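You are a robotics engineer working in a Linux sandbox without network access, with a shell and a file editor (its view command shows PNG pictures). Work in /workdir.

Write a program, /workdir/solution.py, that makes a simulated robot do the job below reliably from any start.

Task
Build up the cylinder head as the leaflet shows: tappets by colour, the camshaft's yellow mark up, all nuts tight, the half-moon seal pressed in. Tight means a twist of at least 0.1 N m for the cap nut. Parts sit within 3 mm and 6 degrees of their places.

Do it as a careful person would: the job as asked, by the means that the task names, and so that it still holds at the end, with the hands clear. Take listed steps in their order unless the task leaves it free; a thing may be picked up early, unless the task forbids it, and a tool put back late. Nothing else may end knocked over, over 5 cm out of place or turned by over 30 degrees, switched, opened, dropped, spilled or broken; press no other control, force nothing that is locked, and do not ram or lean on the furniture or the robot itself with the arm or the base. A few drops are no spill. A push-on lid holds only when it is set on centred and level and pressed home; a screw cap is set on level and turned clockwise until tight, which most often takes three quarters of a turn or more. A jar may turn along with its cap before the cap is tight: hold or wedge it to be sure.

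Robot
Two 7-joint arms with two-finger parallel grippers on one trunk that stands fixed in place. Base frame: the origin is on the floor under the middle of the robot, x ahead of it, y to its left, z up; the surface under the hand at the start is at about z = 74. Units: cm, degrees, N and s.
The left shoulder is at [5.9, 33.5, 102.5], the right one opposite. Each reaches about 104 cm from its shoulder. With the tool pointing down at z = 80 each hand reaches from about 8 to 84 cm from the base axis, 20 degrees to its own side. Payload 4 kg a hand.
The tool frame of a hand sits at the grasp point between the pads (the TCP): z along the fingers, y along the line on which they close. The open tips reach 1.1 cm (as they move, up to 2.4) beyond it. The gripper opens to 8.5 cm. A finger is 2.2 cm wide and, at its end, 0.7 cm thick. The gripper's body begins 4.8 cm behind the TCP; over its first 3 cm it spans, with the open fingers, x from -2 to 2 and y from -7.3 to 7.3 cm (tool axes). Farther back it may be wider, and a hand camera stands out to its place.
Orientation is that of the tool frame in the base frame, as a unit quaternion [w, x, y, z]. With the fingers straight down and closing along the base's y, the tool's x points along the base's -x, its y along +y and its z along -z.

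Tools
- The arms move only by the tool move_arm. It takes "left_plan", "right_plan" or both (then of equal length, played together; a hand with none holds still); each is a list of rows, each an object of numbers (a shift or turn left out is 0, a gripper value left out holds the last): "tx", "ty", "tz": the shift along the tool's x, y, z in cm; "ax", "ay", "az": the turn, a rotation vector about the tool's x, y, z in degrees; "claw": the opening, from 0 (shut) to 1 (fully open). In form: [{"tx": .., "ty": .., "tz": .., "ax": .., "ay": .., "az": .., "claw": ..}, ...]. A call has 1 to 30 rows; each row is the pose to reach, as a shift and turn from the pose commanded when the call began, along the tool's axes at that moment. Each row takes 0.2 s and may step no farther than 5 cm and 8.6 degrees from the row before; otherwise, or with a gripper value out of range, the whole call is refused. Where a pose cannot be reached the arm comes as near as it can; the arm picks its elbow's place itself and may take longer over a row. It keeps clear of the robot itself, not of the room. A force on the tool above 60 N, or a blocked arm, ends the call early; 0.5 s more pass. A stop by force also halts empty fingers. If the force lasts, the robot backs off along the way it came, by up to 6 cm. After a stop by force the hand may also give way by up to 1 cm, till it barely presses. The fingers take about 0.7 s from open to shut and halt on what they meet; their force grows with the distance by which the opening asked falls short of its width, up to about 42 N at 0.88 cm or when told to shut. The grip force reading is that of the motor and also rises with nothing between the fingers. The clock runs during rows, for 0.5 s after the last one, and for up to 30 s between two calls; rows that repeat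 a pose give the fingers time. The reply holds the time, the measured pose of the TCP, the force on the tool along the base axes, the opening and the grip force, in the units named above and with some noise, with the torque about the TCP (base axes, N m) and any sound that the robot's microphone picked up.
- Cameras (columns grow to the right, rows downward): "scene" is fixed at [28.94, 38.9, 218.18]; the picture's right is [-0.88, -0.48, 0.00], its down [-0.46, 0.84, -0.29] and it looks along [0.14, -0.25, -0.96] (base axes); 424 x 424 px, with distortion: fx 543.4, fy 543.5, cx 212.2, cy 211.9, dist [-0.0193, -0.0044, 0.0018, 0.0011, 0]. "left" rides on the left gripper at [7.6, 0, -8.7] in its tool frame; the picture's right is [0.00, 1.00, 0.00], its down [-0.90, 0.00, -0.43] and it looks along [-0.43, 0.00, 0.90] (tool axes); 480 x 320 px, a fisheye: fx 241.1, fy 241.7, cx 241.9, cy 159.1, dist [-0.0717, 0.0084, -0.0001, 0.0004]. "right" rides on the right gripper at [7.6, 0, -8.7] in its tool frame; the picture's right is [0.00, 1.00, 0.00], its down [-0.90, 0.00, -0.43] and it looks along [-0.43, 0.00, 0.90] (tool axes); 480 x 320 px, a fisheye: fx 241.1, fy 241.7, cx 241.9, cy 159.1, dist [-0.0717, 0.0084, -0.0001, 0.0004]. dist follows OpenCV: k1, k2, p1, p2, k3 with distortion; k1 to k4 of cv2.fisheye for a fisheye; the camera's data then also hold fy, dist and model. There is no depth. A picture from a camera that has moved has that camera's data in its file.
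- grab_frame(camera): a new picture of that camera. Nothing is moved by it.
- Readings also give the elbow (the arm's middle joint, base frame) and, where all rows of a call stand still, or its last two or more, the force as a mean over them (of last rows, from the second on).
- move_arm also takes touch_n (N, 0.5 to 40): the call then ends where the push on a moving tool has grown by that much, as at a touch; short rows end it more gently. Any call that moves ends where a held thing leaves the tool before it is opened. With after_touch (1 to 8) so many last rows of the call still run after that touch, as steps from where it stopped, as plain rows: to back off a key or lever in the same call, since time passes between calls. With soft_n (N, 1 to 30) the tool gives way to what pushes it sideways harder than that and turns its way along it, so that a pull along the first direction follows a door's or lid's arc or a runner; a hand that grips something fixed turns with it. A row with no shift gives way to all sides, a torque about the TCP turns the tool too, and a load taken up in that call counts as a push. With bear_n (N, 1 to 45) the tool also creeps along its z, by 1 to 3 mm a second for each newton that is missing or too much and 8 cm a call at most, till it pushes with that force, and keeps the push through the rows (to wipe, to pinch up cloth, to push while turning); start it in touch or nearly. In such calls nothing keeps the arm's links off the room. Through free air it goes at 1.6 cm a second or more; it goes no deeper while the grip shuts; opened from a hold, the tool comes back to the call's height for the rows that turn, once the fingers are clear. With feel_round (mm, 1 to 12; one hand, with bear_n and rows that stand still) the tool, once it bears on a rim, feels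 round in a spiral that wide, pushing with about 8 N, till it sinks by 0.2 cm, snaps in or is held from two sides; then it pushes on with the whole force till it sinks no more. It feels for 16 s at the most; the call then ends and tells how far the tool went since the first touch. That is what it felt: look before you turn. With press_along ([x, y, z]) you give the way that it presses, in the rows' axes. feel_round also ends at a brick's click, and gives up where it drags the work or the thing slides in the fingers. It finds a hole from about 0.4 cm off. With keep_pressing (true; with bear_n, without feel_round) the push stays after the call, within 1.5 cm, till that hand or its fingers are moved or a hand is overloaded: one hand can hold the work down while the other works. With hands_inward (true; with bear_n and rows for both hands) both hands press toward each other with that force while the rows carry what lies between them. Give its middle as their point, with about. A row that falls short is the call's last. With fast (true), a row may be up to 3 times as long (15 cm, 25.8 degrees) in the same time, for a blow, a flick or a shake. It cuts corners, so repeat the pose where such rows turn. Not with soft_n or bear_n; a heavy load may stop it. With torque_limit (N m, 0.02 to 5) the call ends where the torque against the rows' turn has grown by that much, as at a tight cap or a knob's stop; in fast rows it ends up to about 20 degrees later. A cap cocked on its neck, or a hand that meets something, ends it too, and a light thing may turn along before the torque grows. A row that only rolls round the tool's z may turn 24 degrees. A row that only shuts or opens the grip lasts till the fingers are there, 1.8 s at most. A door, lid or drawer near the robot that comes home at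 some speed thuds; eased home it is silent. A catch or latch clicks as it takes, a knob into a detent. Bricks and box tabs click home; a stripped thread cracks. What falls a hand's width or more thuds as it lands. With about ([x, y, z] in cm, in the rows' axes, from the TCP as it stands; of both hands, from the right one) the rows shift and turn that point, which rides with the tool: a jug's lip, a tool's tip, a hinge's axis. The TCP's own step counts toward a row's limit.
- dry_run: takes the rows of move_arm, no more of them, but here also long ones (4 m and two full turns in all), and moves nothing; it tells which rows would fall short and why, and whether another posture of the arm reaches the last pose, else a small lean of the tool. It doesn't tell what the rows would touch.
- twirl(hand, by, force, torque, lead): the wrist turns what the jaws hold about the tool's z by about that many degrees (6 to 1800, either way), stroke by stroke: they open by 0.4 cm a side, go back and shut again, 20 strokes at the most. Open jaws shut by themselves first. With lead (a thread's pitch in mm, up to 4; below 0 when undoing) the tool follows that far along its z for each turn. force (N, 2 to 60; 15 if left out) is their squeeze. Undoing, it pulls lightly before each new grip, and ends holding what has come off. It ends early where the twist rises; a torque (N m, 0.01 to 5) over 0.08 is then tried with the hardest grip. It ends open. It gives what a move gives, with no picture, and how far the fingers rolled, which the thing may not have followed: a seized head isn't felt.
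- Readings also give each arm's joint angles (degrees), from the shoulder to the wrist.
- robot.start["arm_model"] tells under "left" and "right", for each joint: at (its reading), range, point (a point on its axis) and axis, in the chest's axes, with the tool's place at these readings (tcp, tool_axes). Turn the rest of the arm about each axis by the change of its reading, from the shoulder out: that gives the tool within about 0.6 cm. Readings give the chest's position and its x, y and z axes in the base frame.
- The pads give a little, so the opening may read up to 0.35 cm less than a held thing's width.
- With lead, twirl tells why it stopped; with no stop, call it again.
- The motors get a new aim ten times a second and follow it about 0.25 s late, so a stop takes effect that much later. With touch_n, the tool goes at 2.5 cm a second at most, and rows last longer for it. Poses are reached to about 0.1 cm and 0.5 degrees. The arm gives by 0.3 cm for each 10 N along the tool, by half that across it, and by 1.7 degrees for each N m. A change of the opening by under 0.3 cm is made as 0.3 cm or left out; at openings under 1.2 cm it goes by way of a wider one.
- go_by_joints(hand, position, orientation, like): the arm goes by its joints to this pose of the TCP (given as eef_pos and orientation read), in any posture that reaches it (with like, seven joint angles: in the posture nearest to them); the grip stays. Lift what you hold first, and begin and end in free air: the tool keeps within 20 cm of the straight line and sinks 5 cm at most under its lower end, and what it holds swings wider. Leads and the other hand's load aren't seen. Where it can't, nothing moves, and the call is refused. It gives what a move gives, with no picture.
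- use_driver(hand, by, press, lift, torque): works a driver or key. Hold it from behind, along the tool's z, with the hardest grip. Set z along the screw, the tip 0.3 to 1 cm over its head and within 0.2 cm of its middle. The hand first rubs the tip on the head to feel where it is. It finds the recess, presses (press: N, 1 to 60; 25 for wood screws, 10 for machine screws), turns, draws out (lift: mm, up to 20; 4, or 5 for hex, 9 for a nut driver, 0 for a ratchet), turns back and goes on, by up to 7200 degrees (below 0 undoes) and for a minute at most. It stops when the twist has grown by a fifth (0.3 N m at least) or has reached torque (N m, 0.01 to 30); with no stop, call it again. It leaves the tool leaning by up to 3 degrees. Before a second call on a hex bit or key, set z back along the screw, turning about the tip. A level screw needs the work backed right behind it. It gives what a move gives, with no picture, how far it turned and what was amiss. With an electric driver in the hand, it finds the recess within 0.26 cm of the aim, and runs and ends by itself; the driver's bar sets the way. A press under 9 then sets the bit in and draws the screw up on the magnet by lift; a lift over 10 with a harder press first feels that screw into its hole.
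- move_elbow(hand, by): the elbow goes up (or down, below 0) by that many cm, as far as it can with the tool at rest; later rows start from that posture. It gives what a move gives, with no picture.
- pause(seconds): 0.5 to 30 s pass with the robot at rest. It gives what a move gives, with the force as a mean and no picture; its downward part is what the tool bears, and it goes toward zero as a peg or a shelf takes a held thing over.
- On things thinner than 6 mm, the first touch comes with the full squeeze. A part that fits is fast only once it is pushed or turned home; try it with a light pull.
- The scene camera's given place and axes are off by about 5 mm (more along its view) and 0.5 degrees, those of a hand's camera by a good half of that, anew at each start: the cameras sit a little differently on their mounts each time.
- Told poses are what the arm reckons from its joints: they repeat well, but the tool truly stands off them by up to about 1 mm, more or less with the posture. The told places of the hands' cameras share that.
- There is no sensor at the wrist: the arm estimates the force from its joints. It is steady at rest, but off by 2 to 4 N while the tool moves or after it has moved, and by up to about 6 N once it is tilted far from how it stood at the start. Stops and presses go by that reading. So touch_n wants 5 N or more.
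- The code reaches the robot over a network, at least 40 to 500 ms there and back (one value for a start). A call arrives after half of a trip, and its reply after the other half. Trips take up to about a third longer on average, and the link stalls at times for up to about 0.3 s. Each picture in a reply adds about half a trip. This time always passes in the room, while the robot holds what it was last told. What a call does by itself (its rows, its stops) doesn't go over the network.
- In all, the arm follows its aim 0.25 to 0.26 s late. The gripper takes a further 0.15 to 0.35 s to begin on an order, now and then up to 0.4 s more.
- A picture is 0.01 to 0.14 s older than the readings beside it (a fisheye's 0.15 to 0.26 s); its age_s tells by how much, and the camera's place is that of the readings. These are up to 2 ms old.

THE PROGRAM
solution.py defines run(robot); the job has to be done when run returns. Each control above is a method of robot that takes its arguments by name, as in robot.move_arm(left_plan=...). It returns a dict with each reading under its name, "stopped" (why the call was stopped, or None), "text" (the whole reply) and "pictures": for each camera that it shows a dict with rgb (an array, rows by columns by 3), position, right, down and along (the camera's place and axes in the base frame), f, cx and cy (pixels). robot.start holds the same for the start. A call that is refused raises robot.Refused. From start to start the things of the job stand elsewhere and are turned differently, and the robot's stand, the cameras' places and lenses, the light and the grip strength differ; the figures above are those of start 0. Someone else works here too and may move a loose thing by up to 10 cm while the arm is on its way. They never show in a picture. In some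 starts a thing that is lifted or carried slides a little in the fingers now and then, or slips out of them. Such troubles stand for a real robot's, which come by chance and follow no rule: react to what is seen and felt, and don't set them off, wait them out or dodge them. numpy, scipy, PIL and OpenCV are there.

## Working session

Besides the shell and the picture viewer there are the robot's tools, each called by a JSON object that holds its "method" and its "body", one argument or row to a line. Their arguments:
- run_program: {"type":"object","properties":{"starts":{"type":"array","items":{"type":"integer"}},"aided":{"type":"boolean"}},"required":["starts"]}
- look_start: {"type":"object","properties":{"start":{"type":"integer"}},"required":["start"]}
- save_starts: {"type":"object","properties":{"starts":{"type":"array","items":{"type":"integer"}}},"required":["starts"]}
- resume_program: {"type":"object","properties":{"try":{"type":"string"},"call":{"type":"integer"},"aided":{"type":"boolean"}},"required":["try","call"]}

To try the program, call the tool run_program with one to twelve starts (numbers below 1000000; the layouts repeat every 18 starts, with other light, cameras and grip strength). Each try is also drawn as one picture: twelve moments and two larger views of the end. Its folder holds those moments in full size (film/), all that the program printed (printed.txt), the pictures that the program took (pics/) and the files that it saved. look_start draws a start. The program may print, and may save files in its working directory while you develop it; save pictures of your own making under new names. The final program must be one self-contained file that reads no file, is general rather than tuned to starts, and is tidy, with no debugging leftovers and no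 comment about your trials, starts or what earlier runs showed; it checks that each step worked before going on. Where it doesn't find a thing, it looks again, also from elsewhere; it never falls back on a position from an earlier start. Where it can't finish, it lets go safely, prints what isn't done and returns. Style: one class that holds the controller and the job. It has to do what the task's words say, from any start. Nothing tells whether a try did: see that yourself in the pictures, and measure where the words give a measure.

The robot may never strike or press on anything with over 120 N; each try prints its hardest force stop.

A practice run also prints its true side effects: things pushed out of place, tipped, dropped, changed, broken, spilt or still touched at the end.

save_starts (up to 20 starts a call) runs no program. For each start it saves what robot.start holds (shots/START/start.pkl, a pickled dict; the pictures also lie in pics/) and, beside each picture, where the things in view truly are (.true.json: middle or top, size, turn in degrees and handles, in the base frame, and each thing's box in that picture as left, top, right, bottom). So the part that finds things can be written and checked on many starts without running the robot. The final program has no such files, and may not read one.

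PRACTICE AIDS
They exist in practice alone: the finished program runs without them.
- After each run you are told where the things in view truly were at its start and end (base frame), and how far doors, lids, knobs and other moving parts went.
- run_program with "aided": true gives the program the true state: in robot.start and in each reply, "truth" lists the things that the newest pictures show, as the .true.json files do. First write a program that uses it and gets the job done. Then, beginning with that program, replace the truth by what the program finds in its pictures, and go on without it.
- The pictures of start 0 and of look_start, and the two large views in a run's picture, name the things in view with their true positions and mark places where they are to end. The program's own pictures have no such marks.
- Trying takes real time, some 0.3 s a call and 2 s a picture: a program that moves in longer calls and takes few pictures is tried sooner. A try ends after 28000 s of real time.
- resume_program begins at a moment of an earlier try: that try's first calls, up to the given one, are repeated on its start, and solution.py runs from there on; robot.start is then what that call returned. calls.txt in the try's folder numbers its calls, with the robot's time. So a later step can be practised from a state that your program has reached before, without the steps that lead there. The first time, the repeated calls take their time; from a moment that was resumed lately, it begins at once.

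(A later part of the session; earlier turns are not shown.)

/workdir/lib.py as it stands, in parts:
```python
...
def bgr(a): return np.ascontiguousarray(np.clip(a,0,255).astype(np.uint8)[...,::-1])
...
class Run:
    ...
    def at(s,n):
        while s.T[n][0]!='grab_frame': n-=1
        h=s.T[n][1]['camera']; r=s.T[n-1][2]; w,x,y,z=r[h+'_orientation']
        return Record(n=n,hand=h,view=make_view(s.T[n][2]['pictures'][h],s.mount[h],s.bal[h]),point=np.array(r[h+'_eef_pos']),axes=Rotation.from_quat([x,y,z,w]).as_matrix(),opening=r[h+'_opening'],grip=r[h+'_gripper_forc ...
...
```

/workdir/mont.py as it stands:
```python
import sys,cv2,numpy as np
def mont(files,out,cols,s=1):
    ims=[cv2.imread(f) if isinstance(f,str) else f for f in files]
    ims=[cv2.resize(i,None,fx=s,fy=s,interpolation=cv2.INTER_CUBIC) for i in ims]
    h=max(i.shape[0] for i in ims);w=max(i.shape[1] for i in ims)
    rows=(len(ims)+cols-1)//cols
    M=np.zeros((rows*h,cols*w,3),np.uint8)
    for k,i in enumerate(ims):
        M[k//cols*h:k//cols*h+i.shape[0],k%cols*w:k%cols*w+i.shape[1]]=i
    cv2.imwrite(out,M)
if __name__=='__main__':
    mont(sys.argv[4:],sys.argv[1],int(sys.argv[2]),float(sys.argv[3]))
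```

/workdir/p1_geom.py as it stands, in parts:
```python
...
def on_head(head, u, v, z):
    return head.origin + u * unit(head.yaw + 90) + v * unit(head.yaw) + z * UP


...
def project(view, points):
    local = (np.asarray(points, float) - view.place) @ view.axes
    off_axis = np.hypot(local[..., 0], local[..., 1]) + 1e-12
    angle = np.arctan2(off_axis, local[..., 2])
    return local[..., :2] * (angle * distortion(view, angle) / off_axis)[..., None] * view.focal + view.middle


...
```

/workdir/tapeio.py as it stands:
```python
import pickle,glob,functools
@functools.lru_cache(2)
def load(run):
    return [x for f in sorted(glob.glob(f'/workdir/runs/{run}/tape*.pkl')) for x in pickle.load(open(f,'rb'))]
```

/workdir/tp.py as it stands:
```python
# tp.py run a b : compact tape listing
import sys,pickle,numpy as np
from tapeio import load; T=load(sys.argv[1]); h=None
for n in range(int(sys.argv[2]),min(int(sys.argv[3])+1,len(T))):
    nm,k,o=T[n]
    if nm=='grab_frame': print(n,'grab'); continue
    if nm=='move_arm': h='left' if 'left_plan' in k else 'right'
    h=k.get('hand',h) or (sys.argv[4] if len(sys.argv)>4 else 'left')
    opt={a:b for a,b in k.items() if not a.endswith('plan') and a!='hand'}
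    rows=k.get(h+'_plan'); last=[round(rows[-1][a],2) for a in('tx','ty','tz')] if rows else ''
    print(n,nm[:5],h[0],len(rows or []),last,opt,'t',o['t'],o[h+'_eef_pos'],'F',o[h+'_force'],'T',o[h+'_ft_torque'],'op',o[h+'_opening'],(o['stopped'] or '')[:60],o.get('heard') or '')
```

```bash
cd /workdir; grep -n -e seal runs/017_start16/log.txt | cut -c1-260 | tail -22; python3 tp.py 017_start16 655 690 right | cut -c1-210
```

```text
3:parts {camshaft [38.68,1.36,77.4] yaw=88.5 score=0.45} {red [58.4,29.12,77.4] yaw=98.58} {red [66.1,36.5,76.6] yaw=122.68} {red [52.51,34.55,77.4] yaw=-162.29} {blue [52.14,23.88,77.4] yaw=-170.3} {blue [69.07,21.38,76.6] yaw=-169.8} {blue [52.41,14.78,76.6]
199:[621-623 t1021] approach [half-moon seal] -> {right {seal [50.5,-43.6,76.8] yaw=178.35} grip(180,w1.6,c0.00) room=1.1 score=1.08 direct=False}
200:[624-631 t1030] pick [{right {seal [50.46,-43.63,76.8] yaw=177.71} grip(180,w1.6,c0.00) room=1.1 score=1.08 direct=False}] -> None
201:[633-632 t1034] choose_spot [{right {seal [50.46,-43.63,76.8] yaw=177.71} grip(180,w1.6,c0.00) offset=[0.03,0.0,1.49] opening=1.56},[right],[]] -> {seal [59.0,-43.0,75.8] yaw=-190.23}
202:[639-645 t1062] approach [half-moon seal] -> {right {seal [59.23,-43.06,75.8] yaw=167.21} grip(-90,w3.7,c0.00) room=3.0 score=1.05 direct=True}
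203:[646-653 t1071] pick [{right {seal [59.22,-43.12,75.8] yaw=175.32} grip(-90,w3.7,c0.00) room=3.0 score=1.05 direct=True}] -> None
211:      #670 seal touch [0.01,0.02,0.76]
212:      #671 seal 25 [0.02,0.01,0.73] [-6.3,-3.4,24.7] None
213:      #673 seal touch [0.02,0.02,0.73]
214:      #674 seal 35 [0.04,-0.02,0.69] [-10.0,-4.1,34.8] None
217:[621-674 t1104] fit [half-moon seal] RAISED Mishap('a move of the right arm was stopped: stopped in row 1 (right hand): the force on the tool passed its limit at 123 N (the readings are from after the stop); the commanded pose is now the measured one')
233:      #695 made out [57.29,-13.3,0.0] 6 [{seal [53.81,-18.78,84.23] yaw=-1.69 score=0.3},{seal [53.65,-18.78,82.51] yaw=179.59 roll=180 score=0.27},{seal [53.99,-17.91,83.39] yaw=178.64 roll=90 score=0.26}]
247:      #715 made out [53.81,-18.78,84.23] 6 [{seal [53.73,-18.77,84.2] yaw=0.07 score=0.4},{seal [53.9,-17.91,83.34] yaw=177.07 roll=90 score=0.34},{seal [53.83,-19.67,83.34] yaw=-1.35 roll=90 score=0.34}]
248:[715-714 t1168] approach [half-moon seal] RAISED Trouble("the half-moon seal can't be gripped where it lies")
249:[677-714 t1168] fit [half-moon seal] RAISED Trouble("the half-moon seal can't be gripped where it lies")
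250:      #715 MISHAP TROUBLE the half-moon seal can't be gripped where it lies
655 move_ r 13 [23.94, -7.06, -4.18] {'fast': False} t 1078.4 [54.18, -18.66, 92.62] F [-1.3, -0.8, -0.6] T [0.13, -0.31, -0.05] op 3.72  
656 pause r 0  {'seconds': 0.6} t 1079.8 [54.17, -18.7, 92.6] F [-1.5, -1.1, -0.1] T [0.21, -0.38, -0.06] op 3.72  
657 grab
658 move_ r 1 [-0.06, 0.01, 0.47] {} t 1081.1 [54.12, -18.78, 92.04] F [-1.4, -0.8, 0.1] T [-0.01, -0.35, 0.18] op 3.72  
659 move_ r 10 [0.01, 0.06, 4.66] {'touch_n': 7.0} t 1084.0 [54.18, -18.76, 87.41] F [0.1, -0.9, 1.2] T [0.22, -0.08, -0.04] op 3.84  
660 pause r 0  {'seconds': 0.6} t 1085.3 [54.21, -18.75, 87.46] F [0.8, -1.8, 0.8] T [0.22, -0.08, -0.04] op 3.84  
661 grab
662 move_ r 1 [0.0, -0.02, 0.23] {} t 1086.6 [54.21, -18.77, 87.25] F [-0.2, -0.9, 1.8] T [0.03, -0.18, 0.1] op 3.84  
663 move_ r 6 [0.02, -0.03, 1.07] {'touch_n': 7.0} t 1088.5 [54.38, -18.72, 86.53] F [2.5, -1.0, 7.3] T [0.15, -0.29, -0.12] op 3.84  
664 move_ r 1 [0.0, 0.0, 0.0] {} t 1090.3 [54.38, -18.72, 86.5] F [-0.3, -1.0, 1.9] T [0.16, -0.31, -0.13] op 4.39  
665 move_ r 2 [-0.0, 0.0, -3.0] {} t 1091.4 [54.23, -18.78, 89.23] F [0.5, 0.9, 0.2] T [-0.15, -0.18, -0.1] op 4.39  
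666 move_ r 1 [-0.01, -0.09, 0.16] {} t 1093.1 [54.06, -18.76, 88.99] F [1.2, -0.1, 0.4] T [0.08, -0.01, -0.13] op 0.0  
667 move_ r 1 [0.0, 0.0, 0.0] {} t 1094.0 [54.07, -18.77, 88.99] F [1.0, 0.1, 0.3] T [0.05, -0.03, -0.14] op 0.0  
668 move_ r 1 [-0.02, 0.07, 1.22] {} t 1094.9 [54.13, -18.76, 87.71] F [0.1, -0.9, 2.7] T [0.18, -0.19, 0.03] op 0.0  
669 move_ r 7 [-0.03, 0.01, 1.34] {'touch_n': 6.0} t 1096.8 [54.15, -18.77, 87.33] F [-0.2, -0.7, 2.5] T [0.2, -0.32, 0.14] op 0.0 stopped in row 6 (right hand): the force on the tool changed 
670 move_ r 8 [0.0, 0.0, 0.0] {'bear_n': 25} t 1099.1 [54.16, -18.78, 87.3] F [-6.3, -3.4, 24.7] T [0.08, -0.09, 0.22] op 0.0  
671 move_ r 1 [-0.01, -0.01, -0.47] {} t 1100.1 [54.17, -18.78, 87.3] F [-4.4, -2.5, 17.6] T [0.08, -0.19, 0.19] op 0.0  
672 move_ r 5 [-0.01, -0.04, 0.93] {'touch_n': 6.0} t 1101.5 [54.16, -18.77, 87.3] F [-0.3, -0.1, 2.5] T [-0.03, -0.2, 0.13] op 0.0 stopped in row 3 (right hand): the force on the tool changed 
673 move_ r 8 [0.0, 0.0, 0.0] {'bear_n': 35} t 1103.8 [54.18, -18.81, 87.26] F [-10.0, -4.1, 34.8] T [-0.15, 0.1, 0.13] op 0.0  
674 move_ r 1 [0.02, -0.03, -0.51] {} t 1104.8 [54.31, -18.74, 86.59] F [0.2, -1.1, -0.2] T [0.26, -0.22, -0.06] op 0.0 stopped in row 1 (right hand): the force on the tool passed  
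675 move_ r 1 [0.0, 0.0, 0.0] {} t 1106.5 [54.39, -18.72, 86.64] F [1.3, -1.2, 2.7] T [0.26, -0.18, -0.04] op 0.55  
676 move_ r 6 [-0.0, 0.0, -11.0] {} t 1108.5 [54.24, -18.71, 97.61] F [-2.0, -0.7, 0.5] T [0.1, -0.62, -0.08] op 0.6  
677 move_ r 7 [6.91, -0.6, 4.08] {'fast': True} t 1110.8 [53.85, -11.79, 93.47] F [0.6, -1.3, 0.8] T [0.23, 0.08, 0.17] op 8.52  
678 pause r 0  {'seconds': 0.6} t 1112.1 [53.87, -11.8, 93.5] F [0.6, -1.4, 0.8] T [0.23, 0.08, 0.17] op 8.52  
679 grab
680 move_ r 9 [-2.11, 3.45, 0.31] {'fast': True} t 1115.0 [57.19, -9.53, 93.48] F [-2.4, -1.7, 0.5] T [0.31, -0.53, 0.09] op 8.52  
681 pause r 0  {'seconds': 0.6} t 1116.3 [57.21, -9.53, 93.54] F [-1.9, -2.0, 0.4] T [0.35, -0.47, 0.09] op 8.52  
682 grab
683 move_ r 10 [-2.44, 3.57, 0.4] {'fast': True} t 1119.5 [60.8, -11.93, 93.53] F [-1.2, -1.1, -0.8] T [0.17, -0.42, 0.03] op 8.52  
684 pause r 0  {'seconds': 0.6} t 1120.8 [60.78, -11.93, 93.55] F [-0.9, -0.9, -0.5] T [0.15, -0.34, -0.02] op 8.52  
685 grab
686 move_ r 7 [-7.62, 0.02, 1.43] {'fast': True} t 1124.1 [53.53, -14.72, 93.5] F [0.3, 0.5, -1.1] T [-0.18, -0.04, 0.03] op 8.52  
687 pause r 0  {'seconds': 0.6} t 1125.5 [53.54, -14.73, 93.49] F [0.3, 0.4, -1.2] T [-0.08, -0.1, 0.06] op 8.52  
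688 grab
689 move_ r 11 [4.64, 3.59, 2.61] {'fast': True} t 1128.9 [59.83, -16.15, 93.52] F [-0.7, -2.0, 0.2] T [0.27, -0.47, -0.01] op 8.52  
690 pause r 0  {'seconds': 0.6} t 1130.3 [59.84, -16.15, 93.56] F [-0.7, -2.0, 0.2] T [0.28, -0.46, -0.01] op 8.52  
```

```bash
cd /workdir; sed -n 204,210p runs/017_start16/log.txt | cut -c1-200; cat mp.py | head -30; python3 mp.py 3 2 mid 017s16:653 657 661; ls runs/017_start16 | head -20
```

```text
      #655 dots [0.0,0.0,0.0] 0.05
      #658 hold [0.02,-0.0,0.0] -0.04
      #658 dots [0.03,0.01,0.0] 0.91
      #662 hold [-0.0,-0.0,0.0] 0.08
      #662 dots [0.04,0.02,0.0] 0.91
      #664 in [0.21,0.03,-0.0] [2.5,-1.0,7.3]
      #666 dots [0.0,0.0,0.0] 0.05
# mp.py cols scale crop run:n run:n ...
import sys,pickle,cv2,numpy as np,functools
from mont import mont
from tapeio import load
ims=[]; crop={'all':(0,320,0,480),'mid':(110,290,140,344),'wide':(40,300,90,394),'tight':(160,270,180,304),'up':(60,260,130,354)}[sys.argv[3]]
for a in sys.argv[4:]:
    if ':' in a: r,a=a.split(':'); r=r.replace('s','_start')
    T=load(r); n=min(int(a),len(T)-1)
    while T[n][0]!='grab_frame': n-=1
    im=np.ascontiguousarray(T[n][2]['pictures'][T[n][1]['camera']]['rgb'][crop[0]:crop[1],crop[2]:crop[3],::-1]); s=float(sys.argv[2])
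    im=cv2.resize(im,None,fx=s,fy=s,interpolation=cv2.INTER_CUBIC); cv2.putText(im,r[-2:]+':'+str(n),(3,14),0,.5,(0,255,0)); ims.append(im)
mont(ims,'v/m.png',int(sys.argv[1]),1)
calls.txt
film
film.png
log.txt
pics
printed.txt
solution.py
tape00.pkl
tape01.pkl
tape02.pkl
tape03.pkl
tape04.pkl
```

View /workdir/v/m.png

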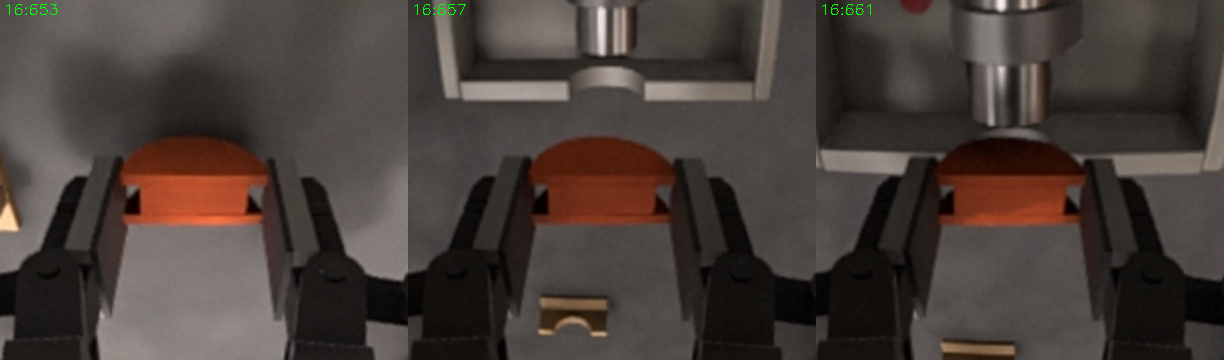

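```bash
cd /workdir; cat lib.py; sed -n 1,110p p1_geom.py
```

```text
import pickle,sys,glob,json
for f in ('p1_geom.py','p2_vision.py','p2b_parts.py','p2c_shaft.py','p2d_bench.py','p2e_search.py'): exec(open(f).read())
from mont import mont
np.set_printoptions(precision=2,suppress=True,linewidth=170)
from tapeio import load as tape
def views_of(T):
    bal={h:colour_balance(T[0]['pictures'][h]) for h in HANDS}
    return [(n,k['camera'],make_view(o['pictures'][k['camera']],balance=bal[k['camera']])) for n,(nm,k,o) in enumerate(T[1:],1) if nm=='grab_frame']
def bgr(a): return np.ascontiguousarray(np.clip(a,0,255).astype(np.uint8)[...,::-1])
from truth import truth
NAMES={'exhaust tappet':'red','inlet tappet':'blue','bearing cap':'cap','cap nut':'nut','half-moon seal':'seal','camshaft':'camshaft'}
def calibrated(T):
    bal={h:colour_balance(T[0]['pictures'][h]) for h in HANDS}
    head=find_head([make_view(T[0]['pictures'][h],balance=bal[h]) for h in HANDS]); V=views_of(T); out=[]
    for h in ('right','left'):
        W=[v for n,c,v in V if c==h]
        m,head,e=fit_mount([(v,see_dots(v,head)) for v in W],head); out+=[remounted(v,m) for v in W]
    return head,out
def draw_bench(B,boxes,extra=()):
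    im=np.zeros(B.mat.shape+(3,),np.uint8); im[B.valid]=(60,0,0); im[B.mat]=(90,90,90); im[B.wood]=(0,120,220); im[B.paper]=(255,255,255)
    im=cv2.resize(im,None,fx=2,fy=2,interpolation=cv2.INTER_NEAREST)
    for b in boxes:
        c=[b.point+i*b.half[0]*unit(b.yaw)+j*b.half[1]*unit(b.yaw+90) for i,j in((1,1),(1,-1),(-1,-1),(-1,1))]
        cv2.polylines(im,[np.rint((np.array(c)-B.points[0,0])[:,:2]*4+.5).astype(np.int32)],True,(0,255,0))
    for p in extra: cv2.circle(im,tuple(np.rint((p-B.points[0,0])[:2]*4).astype(int).tolist()),4,(0,0,255),-1)
    return im[:,80:520]
import re,ast
class Run:
        s.T=tape(path); s.log=open(f'runs/{path}/log.txt').read()
        F=re.findall(r'fit_mount \[\] -> \[(\[.*?\]),\{origin=(\[.*?\]) yaw=(.*?)\},(.*?)\]',s.log); F=[f for f in F if float(f[3])<.6]
        s.mount={h:np.array(ast.literal_eval(f[0])) for h,f in zip(('right','left'),F)}
        s.head={h:Record(origin=np.array(ast.literal_eval(f[1])),yaw=float(f[2])) for h,f in zip(('right','left'),F)}
        s.bal={h:colour_balance(s.T[0]['pictures'][h]) for h in HANDS}
    def at(s,n):
        while s.T[n][0]!='grab_frame': n-=1
        h=s.T[n][1]['camera']; r=s.T[n-1][2]; w,x,y,z=r[h+'_orientation']
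        return Record(n=n,hand=h,view=make_view(s.T[n][2]['pictures'][h],s.mount[h],s.bal[h]),point=np.array(r[h+'_eef_pos']),axes=Rotation.from_quat([x,y,z,w]).as_matrix(),opening=r[h+'_opening'],grip=r[h+'_gripper_force'],head=s.head[h])
    def frames(s,a=80,b=99999): return [s.at(n) for n in range(a,min(b,len(s.T))) if s.T[n][0]=='grab_frame']
"""Builds up a cylinder head: tappets, camshaft, bearing caps, cap nuts and half-moon seal.

Units are cm, degrees and N. The head's frame has u along the camshaft toward its flange, v across
it away from the robot and z up from the floor. A tool's heading is the direction of its x axis,
the side on which its camera sits.
"""
from itertools import combinations, product
from types import SimpleNamespace as Record

import cv2
import numpy as np
from scipy.ndimage import gaussian_filter, gaussian_filter1d, maximum_filter1d
from scipy.optimize import least_squares
from scipy.spatial.transform import Rotation

UP = np.array([0., 0., 1.])
HANDS = ("left", "right")
SIDE = {"left": 1., "right": -1.}

# The robot.
FULL_OPENING = 8.5
UPPER_ARM, FOREARM, WRIST_TO_TCP = 42.1, 31.4, 30.95
ARM_REACH = (30., 72.3)
CAMERA_IN_TOOL = np.array([7.6, 0., -8.6])
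CAMERA_TILT = 25.5
TRAVEL_Z, HOVER = 95., 11.

# The head.
TABLE_Z, FLOOR_Z, BORE_Z, RIM_Z, STUD_Z = 74., 81.8, 80.1, 84.2, 87.85
HEAD_HALF = (16., 6.4)
SADDLES = (-8.8, 0., 8.8)
BORES = [(u + du, colour) for u in SADDLES for du, colour in ((-2.6, "red"), (2.6, "blue"))]
DOT_V, DOT_RADIUS = -2.8, .5
STUD_V = 2.45
NOTCH_U = -15.6

# The parts. A part's point is the middle of its top face; the camshaft's lies on its axis, where it is gripped.
TAPPETS = ("red", "blue")
SIZE = {"red": (2.7, 2.7, 2.6), "blue": (3., 3., 2.6), "cap": (7.4, 1.8, 2.), "nut": (1.8, 1.8, 1.4), "seal": (3.7, 1.6, 1.8)}
HOLDER_LIFT = {"red": .8, "blue": .8, "seal": 1.}
DISC_RADIUS = {"red": .95, "blue": 1.1}
HOLE_RADIUS = {"cap": .45, "nut": .4}
NUT_PITCH, NUT_TORQUES = 1.25, (.15, .18)
SHAFT_RADIUS, FLANGE_RADIUS, REST_Z = 1.1, 2.4, 77.4
SHAFT_TIP, SHAFT_MARK, SHAFT_SEAT_U = -18.15, 13.4, 4.35
SHAFT_BARE = np.r_[-17.6, -17, -14.6:-11.5:.75, -9.3, -8.3, -5.8:-2.7:.75, -.6, 0, .6, 4.4, 8.5:11.6:.75]


def leaflet_steps():
    """The seats of each step, with the height of the part's point when it enters, when it rests and when it is home."""
    def seat(kind, name, u, v, entry, rest, home):
        return Record(kind=kind, name=name, u=u, v=v, entry=entry, rest=rest, z=home, done=False, trouble=None)

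    return [[seat(colour, f"{colour} tappet in bore {k}", u, 0., 84.4, 82.7, 82.7) for k, (u, colour) in enumerate(BORES, 1)],
            [seat("camshaft", "camshaft", SHAFT_SEAT_U, 0., 86., RIM_Z, RIM_Z)],
            [seat("cap", f"bearing cap {k}", u, 0., 89.85, 86.2, 86.2) for k, u in enumerate(SADDLES, 1)],
            [seat("nut", f"nut {k}", u, v, 89.25, 88.4, 87.6) for k, (u, v) in enumerate(product(SADDLES, (-STUD_V, STUD_V)), 1)],
            [seat("seal", "half-moon seal", NOTCH_U, 0., 85.3, 84.85, 84.15)]]


# ---------------------------------------------------------------- geometry

def changed(record, **fields):
    return Record(**{**vars(record), **fields})


def new_part(kind, point, yaw, roll=0., pitch=0.):
    """Roll is the turn about the part's length: a small part stands at 0, lies on its side at 90 and on its top at 180.

    A part is `examined` once it has been seen from all sides; `failed` holds the tool's axes in grips that went wrong.
    """
    return Record(kind=kind, point=point, yaw=yaw, roll=roll, pitch=pitch, examined=False, failed=[])


def part_axes(part):
    return turn(part.yaw * UP) @ turn([0, -part.pitch, 0]) @ turn([part.roll, 0, 0])


def is_fallen(part):
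    return part.kind != "camshaft" and abs(part.roll) > 45


def stands_upright(part):
    return part.kind == "camshaft" or part.roll == part.pitch == 0


def extent(part):
    """A small part's length, width and height as it lies."""
    return np.abs(part_axes(changed(part, yaw=0.))) @ SIZE[part.kind]


def middle_of(part):
    return part.point - SIZE[part.kind][2] / 2 * part_axes(part)[:, 2]


def resting(kind, place, yaw, roll=0.):
    """A small part that rests on a level surface at this place."""
    part = new_part(kind, np.zeros(3), yaw, roll)
    return changed(part, point=place + extent(part)[2] / 2 * UP - middle_of(part))


def wrap(angle, period=360.):
    return (angle + period / 2) % period - period / 2


def unit(angle):
    return np.array([np.cos(np.radians(angle)), np.sin(np.radians(angle)), 0.])


def bearing(vector):
```

```bash
cd /workdir; sed -n 110,246p p1_geom.py; cat > /tmp/a.py <<'E'
from lib import *
R=Run('017_start16'); print(R.head); ims=[]
for n in (661,679,682,685,688,691):
    f=R.at(n); h=f.head; im=bgr(R.T[f.n][2]['pictures'][f.hand]['rgb'])
    c=project(f.view,on_head(h,-15.6,0,84.2)[None])[0]; x0,y0=int(c[0]-40),int(c[1]-35); S=5
    im=cv2.resize(im[y0:y0+70,x0:x0+80],None,fx=S,fy=S,interpolation=cv2.INTER_CUBIC)
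    for du in(-.8,.8):
        for dv in(-1.85,1.85):
            p=project(f.view,on_head(h,-15.6+du,dv,84.2)[None])[0]; cv2.circle(im,(int((p[0]-x0+.5)*S),int((p[1]-y0+.5)*S)),3,(0,255,0),-1)
    ims.append(im)
print(on_head(h,-15.6,0,84.2))
mont(ims,'v/m.png',3,1)
E
PYTHONPATH=. python3 /tmp/a.py
```

```text
def bearing(vector):
    return float(np.degrees(np.arctan2(vector[1], vector[0])))


def turn(vector):
    return Rotation.from_rotvec(vector, degrees=True).as_matrix()


def turn_of(matrix):
    return Rotation.from_matrix(matrix).as_rotvec(degrees=True)


def angle_between(axes, other):
    return float(np.linalg.norm(turn_of(axes.T @ other)))


def at_height(point, z):
    return np.array([point[0], point[1], z], float)


def flat_distance(a, b):
    return float(np.hypot(a[0] - b[0], a[1] - b[1]))


def tool_axes(heading, tilt=0., lean=0.):
    """A tool that points down. Tilt swings the fingers toward the heading, lean across it."""
    return turn(UP * heading) @ np.diag([1., -1., -1.]) @ turn([0, tilt, 0]) @ turn([lean, 0, 0])


def heading_and_swing(axes):
    """Splits a tool's axes into its heading and the turn that swings it off the vertical."""
    normal = np.cross(-UP, axes[:, 2])
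    size = np.linalg.norm(normal)
    swing = normal / max(size, 1e-9) * np.degrees(np.arctan2(size, -axes[2, 2]))
    return bearing(turn(-swing) @ axes[:, 0]), swing


def line(start, end, step, turn_step=8., spin=None):
    """Poses along a straight line; `spin` is the change of heading, where it isn't the shortest."""
    (heading, swing), (last_heading, last_swing) = heading_and_swing(start[1]), heading_and_swing(end[1])
    spin = wrap(last_heading - heading) if spin is None else spin
    angle = (abs(spin) + np.linalg.norm(last_swing - swing))
    count = int(np.ceil(max(np.linalg.norm(end[0] - start[0]) / step, angle / turn_step, 1e-6)))
    return [(start[0] + (end[0] - start[0]) * k, turn(swing + (last_swing - swing) * k) @ tool_axes(heading + spin * k))
            for k in np.arange(1, count + 1) / count]


def tip_reach(opening):
    """How far the finger tips stand beyond the TCP."""
    return float(np.sqrt(5.71 ** 2 - (opening / 2 - .55) ** 2) - 3.26)


def on_head(head, u, v, z):
    return head.origin + u * unit(head.yaw + 90) + v * unit(head.yaw) + z * UP


def head_coordinates(head, point):
    offset = np.asarray(point) - head.origin
    return offset @ unit(head.yaw + 90), offset @ unit(head.yaw)


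# ---------------------------------------------------------------- cameras

def make_view(picture, mount=np.zeros(6), balance=np.ones(3)):
    """A fisheye picture with its colours balanced and its told pose corrected by `mount`."""
    left, _, right = np.linalg.svd(np.array([picture[k] for k in ("right", "down", "along")], float).T)
    told = Record(place=np.array(picture["position"], float), axes=left @ right)
    view = Record(told=told, rgb=picture["rgb"].astype(np.float32) * balance.astype(np.float32),
                  focal=np.array([picture["f"], picture["fy"]]), middle=np.array([picture["cx"], picture["cy"]]),
                  dist=np.array(picture["dist"], float))
    return remounted(view, mount)


def remounted(view, mount):
    told = view.told
    return changed(view, place=told.place + told.axes @ mount[:3], axes=told.axes @ turn(mount[3:]))


def distortion(view, angle):
    return 1 + angle ** 2 * np.polyval(view.dist[::-1], angle ** 2)


def project(view, points):
    local = (np.asarray(points, float) - view.place) @ view.axes
    off_axis = np.hypot(local[..., 0], local[..., 1]) + 1e-12
    angle = np.arctan2(off_axis, local[..., 2])
    return local[..., :2] * (angle * distortion(view, angle) / off_axis)[..., None] * view.focal + view.middle


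def rays(view, pixels):
    plane = (np.asarray(pixels, float) - view.middle) / view.focal
    bent = np.hypot(plane[..., 0], plane[..., 1]) + 1e-12
    angle = bent
    for _ in range(10):
        angle = bent / distortion(view, angle)
    return np.concatenate([plane * (np.sin(angle) / bent)[..., None], np.cos(angle)[..., None]], -1) @ view.axes.T


def slide_to_height(view, point, z):
    """The point at height z that the camera sees in line with this one."""
    ray = np.asarray(point) - view.place
    return view.place + ray * ((z - view.place[2]) / ray[..., 2])[..., None]


def sample(view, points):
    pixels = project(view, points).astype(np.float32)
    return cv2.remap(view.rgb, pixels[..., 0], pixels[..., 1], cv2.INTER_CUBIC)


def in_picture(view, points, margin=4, past_fingers=False):
    """Whether points fall on the usable part of the picture, clear of the gripper's body or its open fingers too."""
    pixels = project(view, points)
    x, y = np.abs(pixels[..., 0] - view.middle[0]), pixels[..., 1]
    hidden = (y > 290) | ((y > 232) & (x > 62) & (x < 205))
    if past_fingers:
        hidden |= (y > 178) & (x > 68) & (x < y - 66)
    return (y > margin) & (np.hypot(x, y - view.middle[1]) < 236 - margin) & ~hidden


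def crossing(sights):
    """The point nearest to the lines of sight, each given as (camera place, point seen)."""
    normal, total = np.zeros((3, 3)), np.zeros(3)
    for place, point in sights:
        ray = (point - place) / np.linalg.norm(point - place)
        across = np.eye(3) - np.outer(ray, ray)
        normal += across
        total += across @ place
    return np.linalg.lstsq(normal, total, rcond=None)[0]


def plan_view(view, centre, half, scale):
    """The picture as seen from straight above, true to scale on the level plane through `centre`."""
    steps = np.arange(-half, half, 1 / scale)
    x, y = np.meshgrid(steps, steps)
    points = np.stack([x, y, 0 * x], -1) + centre
    return Record(rgb=sample(view, points), points=points, valid=in_picture(view, points), scale=scale)
Traceback (most recent call last):
  File "/tmp/a.py", line 1, in <module>
    from lib import *
  File "/workdir/lib.py", line 2, in <module>
    for f in ('p1_geom.py','p2_vision.py','p2b_parts.py','p2c_shaft.py','p2d_bench.py','p2e_search.py'): exec(open(f).read())
                                                                                                         ~~~~^^^^^^^^^^^^^^^^
  File "<string>", line 10, in <module>
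ModuleNotFoundError: No module named 'cv2'
```

View /workdir/v/m.png

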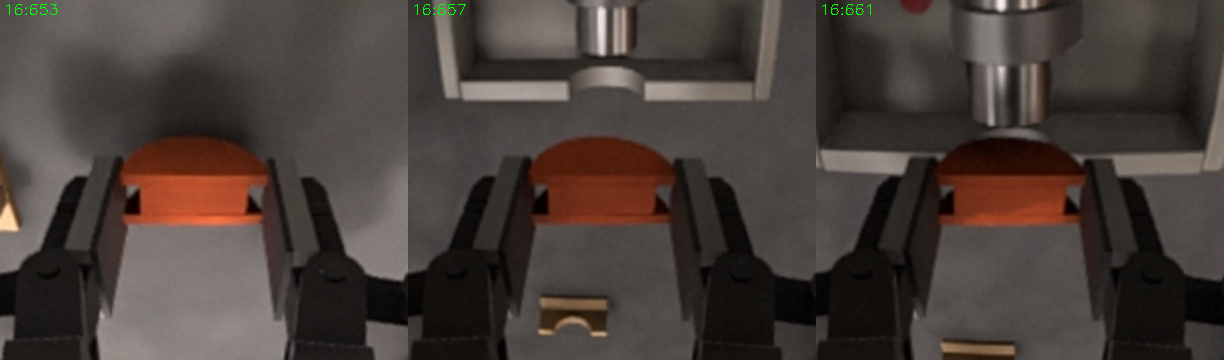

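```bash
cd /workdir; cp /tmp/a.py a.py; python3 a.py
```

```text
{'right': namespace(origin=array([54.59, -3.19,  0.  ]), yaw=-1.63), 'left': namespace(origin=array([54.58, -3.22,  0.  ]), yaw=-1.64)}
[ 54.15 -18.78  84.2 ]
```

View /workdir/v/m.png

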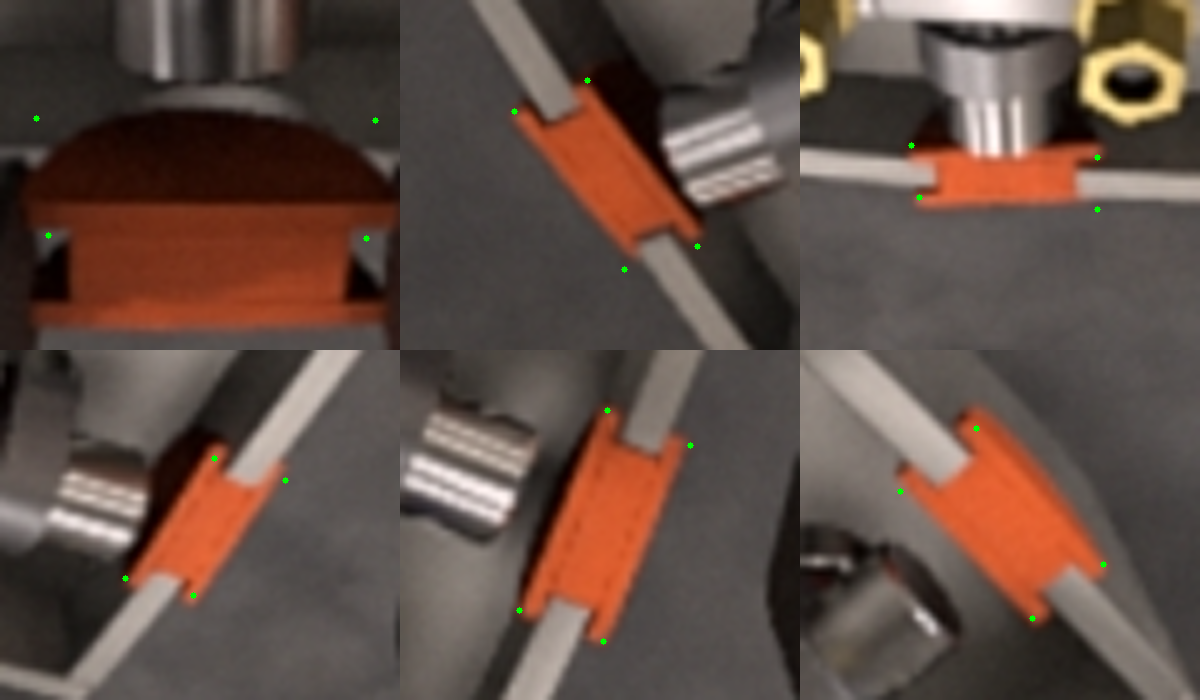

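```bash
cd /workdir; grep -h 'call 674' runs/017_start16/log.txt | cut -c180-; for d in runs/01[1-7]*; do grep -B4 -A1 -m1 'seal touch' $d/log.txt | grep -e ' in ' -e 'seal touch' | tr '\n' ' ' | sed 's/   *#[0-9]*//g'; grep -e '#[0-9]* seal [0-9]' $d/log.txt | sed 's/   *#[0-9]* seal//g; s/\[[^,]*,[^,]*,/[/g' | tr '\n' ' '; echo ${d#runs/}; done | grep seal; grep -n 'seal' p2d_bench.py
```

```text
ed one | heard None

 in [0.03,0.03,0.09] [0.0,1.9,-1.7] seal touch [-0.02,-0.07,0.17]  20 [0.15] [20.1] None  30 [0.04] [31.6] snap 011_start2
 in [-0.01,-0.0,-0.0] [-2.5,-1.0,4.6] seal touch [0.05,0.0,0.12]  20 [-0.01] [21.0] snap 011_start3
 in [-0.27,-0.19,0.13] [0.9,1.7,1.0] seal touch [-0.05,0.01,0.68]  20 [0.62] [20.2] None  30 [-0.01] [19.7] snap 012_start4
 in [0.04,0.03,0.01] [-1.8,-0.1,6.3] seal touch [-0.01,0.03,0.14]  20 [-0.0] [20.7] snap 012_start5
 in [0.23,0.06,0.06] [2.1,2.2,6.4] seal touch [0.03,-0.04,0.72]  20 [0.7] [20.3] None  30 [0.4] [7.2] None  38 [-0.04] [38.9] snap 012_start8
 in [0.03,-0.03,-0.1] [-2.0,2.6,3.1] seal touch [0.03,-0.07,0.14]  20 [0.11] [21.4] None  30 [0.02] [29.7] snap 012_start9
 in [-0.04,0.03,-0.1] [0.2,-0.5,0.5] seal touch [0.02,0.03,0.06]  20 [-0.06] [21.0] snap 016_start10
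 in [0.31,-0.06,-0.13] [-1.0,1.3,-1.2] seal touch [-0.06,0.07,0.12]  20 [0.11] [19.1] None  30 [-0.03] [30.9] snap 016_start13
 in [-0.02,-0.13,-0.09] [-0.4,-0.4,1.9] seal touch [0.03,-0.06,0.08]  25 [-0.05] [25.3] snap 017_start11
 in [-0.27,0.0,0.0] [0.1,2.2,-1.2] seal touch [0.07,0.0,0.13]  25 [-0.0] [25.0] snap 017_start12
 in [-0.28,-0.04,-0.02] [1.2,-1.8,-0.2] seal touch [0.03,0.06,0.13]  25 [-0.01] [24.3] snap 017_start14
 in [0.21,0.03,-0.0] [2.5,-1.0,7.3] seal touch [0.01,0.02,0.76]  25 [0.73] [24.7] None  35 [0.69] [34.8] None 017_start16
 in [-0.01,0.04,0.15] [-1.4,0.2,0.7] seal touch [0.04,0.04,1.0]  25 [0.9] [24.7] None  35 [0.88] [34.7] None  45 [0.9] [45.2] None  45 [0.89] [44.9] None 017_start5
 in [0.17,0.01,0.01] [4.2,0.8,1.2] seal touch [-0.0,-0.04,0.64]  25 [0.01] [25.7] snap 017_start6
 in [0.23,-0.09,0.01] [-0.8,-0.1,0.8] seal touch [0.02,0.04,0.18]  25 [0.05] [26.7] snap 017_start7
 in [0.03,-0.03,-0.02] [-0.8,0.4,4.6] seal touch [0.02,0.04,0.15]  25 [0.12] [25.2] None  35 [0.04] [35.1] snap 017_start9
41:    """The tray, the camshaft's rest and the seal's stand."""
94:         "seal": [((90, 270), 3.7, .65), ((0, 180), 1.6, .95)]}
128:    depth = .6 if kind == "seal" else SIZE[kind][2] / 2
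142:    headings = range(0, 360, 90 if part.kind in ("cap", "seal") else 15)
```

```bash
cd /workdir; cat p2d_bench.py
```

```text
# ---------------------------------------------------------------- the bench

def box(point, yaw, length, width, lean=0.):
    """An obstacle, given by the middle of its top face. With lean, its top stands off across its length."""
    return Record(point=np.array(point, float), yaw=yaw, half=np.array([length, width]) / 2, lean=lean)


def clearance(points, boxes):
    """The least distance to the boxes for each set of points; below zero where one lies inside."""
    least = np.full(points.shape[:-2], np.inf)
    for b in boxes:
        offset = points - b.point
        across = offset @ unit(b.yaw + 90) - b.lean * (points[..., 2] - TABLE_Z)
        excess = np.stack([np.abs(offset @ unit(b.yaw)) - b.half[0], np.abs(across) - b.half[1], offset[..., 2]], -1)
        distance = np.linalg.norm(np.maximum(excess, 0), axis=-1) + np.minimum(excess.max(-1), 0)
        least = np.minimum(least, distance.min(-1))
    return least


def map_bench(views):
    """Which cells of the bench top show bare mat, wood and white paper."""
    plans = [plan_view(view, np.array([60., 0., TABLE_Z]), 75, 2) for view in views]
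    points = plans[0].points
    seen = np.array([in_picture(view, points, 8, True) & (np.linalg.norm(points - view.place, axis=2) < 58) for view in views])
    light = np.array([strength(plan.rgb, "light") for plan in plans])
    level = np.percentile(light[seen], 30)
    grey = np.array([np.ptp(plan.rgb, axis=2) for plan in plans]) < .2 * light + 5
    wood = np.array([colour_mask(sample(view, points + 1.5 * UP), "wood") for view in views])

    def share(mask):
        return (mask & seen).sum(0) / np.maximum(seen.sum(0), 1)

    mat = share(grey & (light < 1.55 * level))
    return Record(points=points, scale=2, valid=seen.any(0), mat=mat > .3,
                  wood=share(wood) > .5, paper=(share(light > 1.8 * level) > .5) & (mat < .3))


def wooden_holders(bench):
    """The tray, the camshaft's rest and the seal's stand."""
    found = []
    for blob in blobs(bench, closed(bench, bench.wood, 3.5) > .5, 4, 400):
        (x, y), (length, width), yaw = cv2.minAreaRect(blob.points[:, :2].astype(np.float32))
        found.append(box((x, y, 78.5 if max(length, width) > 2 * min(length, width) + 4 else 76.2), yaw, length - .4, width - .4))
    return found


def leaflet(bench, head):
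    """The leaflet's stand, from the longest straight edge at which paper begins behind the head."""
    u, v = np.meshgrid(np.arange(-45, 45, .5), np.arange(10, 36, .25), indexing="ij")
    points = on_head(head, u[..., None], v[..., None], TABLE_Z)
    cells = ((points - bench.points[0, 0]) * bench.scale).astype(np.float32)
    paper = cv2.morphologyEx(closed(bench, bench.paper, 2), cv2.MORPH_OPEN, disc(bench, 2.5))
    paper = cv2.remap(paper, cells[..., 0], cells[..., 1], cv2.INTER_LINEAR) > .5
    edge = points[np.arange(len(u)), paper.argmax(1)][paper.any(1)]
    best = edge[:0]
    for a, b in zip(edge, edge[25:]):
        near = edge[np.abs((edge - a) @ unit(bearing(b - a) + 90)) < .7]
        best = near if len(near) > len(best) else best
    if len(best) < 30:
        return []
    yaw = bearing(best[0] - best[-1])
    return [box(at_height((best[0] + best[-1]) / 2 + 9.5 * unit(yaw + 90), 101), yaw, flat_distance(best[0], best[-1]) + 2, 20, .45)]


def part_boxes(part):
    if part.kind != "camshaft":
        length, width, height = extent(part)
        return [box(middle_of(part) + height / 2 * UP, part.yaw, length, width)]
    drums = [((SHAFT_TIP + SHAFT_MARK) / 2, SHAFT_MARK - SHAFT_TIP, SHAFT_RADIUS), (SHAFT_MARK, 1., FLANGE_RADIUS)]
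    drums += [(u - SHAFT_SEAT_U, 1.2, 1.5) for u, _ in BORES]
    return [box(part.point + u * part_axes(part)[:, 0] + radius * UP, part.yaw, length, 2 * radius) for u, length, radius in drums]


def head_boxes(head):
    """The head's floor, walls, clamps, saddles and studs."""
    length, width = HEAD_HALF
    blocks = [(0, 0, FLOOR_Z, 2 * length, 2 * width)]
    for side in (-1, 1):
        blocks += [(0, side * (width - .4), RIM_Z, 2 * length, .8), (side * (length - .4), 0, RIM_Z, .8, 2 * width),
                   (side * 10.5, 0, 77.5, 4, 18.4)]
        blocks += [(u, side * STUD_V, STUD_Z, .75, .75) for u in SADDLES]
    blocks += [(u, 0, RIM_Z, 1.8, 7.4) for u in SADDLES]
    return [box(on_head(head, u, v, z), head.yaw + 90, along, across) for u, v, z, along, across in blocks]


# ---------------------------------------------------------------- grips

# For each kind: headings from the part's yaw, width, and how far the tips go below the part's point.
# The first grip of a kind, with the tool upright, is the one with which it is fitted.
GRIPS = {"red": [(range(0, 360, 15), 2.7, .7)], "blue": [(range(0, 360, 15), 3., .7)], "camshaft": [((0, 180), 2.2, .9)],
         "cap": [((90, 270), 7.4, 1.5), ((0, 180), 1.8, 1.3)], "nut": [(range(0, 360, 60), 1.5, .95)],
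         "seal": [((90, 270), 3.7, .65), ((0, 180), 1.6, .95)]}
JAW_MARGIN = 1.


def new_grip(axes, point, width, cost, **fields):
    """A way to hold a part, with the tool's axes and TCP in the part's frame.

    The jaws come down with `gap` between them and must shut to between `least` and `width`.
    `release` is the roll in which the part is set down from this grip.
    """
    usual = dict(gap=min(width + JAW_MARGIN, FULL_OPENING), least=width - .4, release=0., fitting=False, square=True)
    return Record(axes=axes, point=point, width=width, cost=cost, **{**usual, **fields})


def grips(part):
    return list(righting_grips(part.kind, part.roll) if is_fallen(part) else upright_grips(part.kind))


def upright_grips(kind):
    slants = [(0, 0.)] if kind == "camshaft" else product((0, 10, -10, 20, -20, 30, -30), (0., .5, -.5))
    for (tilt, shift), (number, (headings, width, depth)) in product(slants, enumerate(GRIPS[kind])):
        fitting = number == 0 and tilt == 0 and shift == 0
        depth += .25 if kind in TAPPETS and not fitting else 0
        spare = .15 if kind in ("nut", "cap") else .4
        beyond = min(depth / 2, (depth / 2 + spare - 1.1 * np.sin(np.radians(abs(tilt)))) / np.cos(np.radians(tilt)))
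        for heading in headings:
            axes = tool_axes(heading, tilt)
            point = axes @ [shift, 0, beyond - tip_reach(width)] - depth / 2 * UP
            yield new_grip(axes, point, width, abs(tilt) / 100 + abs(shift) / 2, fitting=fitting)


def righting_grips(kind, roll):
    """Grips across a fallen part's length, from which it can be set down nearer to upright."""
    length, _, height = extent(new_part(kind, None, 0., roll))
    depth = .6 if kind == "seal" else SIZE[kind][2] / 2
    above_ground = depth if abs(roll) > 135 else height / 2
    for heading, tilt in product((90, 270), (15, -15, 25, -25, 40, -40)):
        beyond = min(.7, (above_ground - .12 - .6 * np.sin(np.radians(abs(tilt)))) / np.cos(np.radians(tilt)))
        axes = turn([-roll, 0, 0]) @ tool_axes(heading, tilt)
        release = next(r for r in (0, 15, -15, 90, -90, 180) if (turn([r, 0, 0]) @ axes)[2, 2] < -np.cos(np.radians(51)))
        if abs(release) < abs(roll) - 30:
            yield new_grip(axes, axes @ [.5 * np.sign(tilt), 0, beyond - tip_reach(length)] - depth * UP, length + .2,
                           abs(release) / 60 + abs(tilt) / 400, least=length - .7, release=release, square=False)


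def cramped_grips(part):
    """Grips at all angles and with the jaws barely open, to get a part out of a tight spot as it lies."""
    frame, edges = part_axes(changed(part, yaw=0.)), wire_frame(part.kind).edges[:, 0]
    headings = range(0, 360, 90 if part.kind in ("cap", "seal") else 15)
    depths = (.3,) if abs(wrap(part.roll, 180)) > 45 and part.kind != "cap" else (.3, .6 - extent(part)[2] / 2)
    for heading, tilt, lean in product(headings, range(-40, 41, 10), (0, 10, -10, 20, -20)):
        axes = frame.T @ tool_axes(heading, tilt, lean)
        width, breadth = np.ceil(5 * np.ptp(edges @ axes[:, 1])) / 5, np.ptp(edges @ axes[:, 0])
        for shift, beyond in product((0, .4, -.4, .75, -.75) + ((2, -2) if breadth > 5 else ()), depths):
            yield new_grip(axes, axes @ [shift, 0, beyond - tip_reach(width)] - SIZE[part.kind][2] / 2 * UP, width + .2,
                           abs(lean) / 80 + abs(tilt) / 400 + min(abs(shift), 1) ** 2 / 3 + (beyond < .3) / 10, gap=width + .5,
                           least=min(SIZE[part.kind]) - .5, release=90 * round(part.roll / 90), square=False)


def grip_pose(part, grip, back=0.):
    """The tool's pose for a grip, drawn back along the fingers."""
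    frame = part_axes(part)
    axes = frame @ grip.axes
    return part.point + frame @ grip.point - back * axes[:, 2], axes


def gripper_points(opening):
    """Points on the underside of the fingers, their links, the gripper's body and its camera, in the tool's frame."""
    tip, half = tip_reach(opening), opening / 2
    patches = [(-1.1, 1.1, half, half + .7 + .19 * up, tip - up) for up in (0, 1.2, 2.4, 3.6)]
    patches += [(-2, 2, half, half + 1.4, tip - 3.9), (-1.5, 1.5, half + 2, half + 2.7, tip - 4.4), (-2, 2, half, half + 3.1, tip - 5.1),
                (-2, 2, 0, max(6.6, half + 3.1), -7.3), (-6, -2, 0, 2.5, -8), (6.4, 9.3, 0, 1.5, -8.3),
                (-3.8, 3.8, 0, 3.8, -10), (-6, 9.3, 0, 5, -13), (-6, 7, 0, 5.5, -18), (-5.5, 5.5, 0, 5.5, -25)]

    def spaced(low, high, z):
        return np.linspace(low, high, 1 + int(np.ceil((high - low) / (1.1 if z > -7 else 3))))

    return np.array([(x, side * y, z) for x0, x1, y0, y1, z in patches
                     for x in spaced(x0, x1, z) for y in spaced(y0, y1, z) for side in (-1, 1)])


def carried(points, poses):
    """Points of the tool's frame at each of the poses."""
    return np.array([point + points @ axes.T for point, axes in poses])
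```

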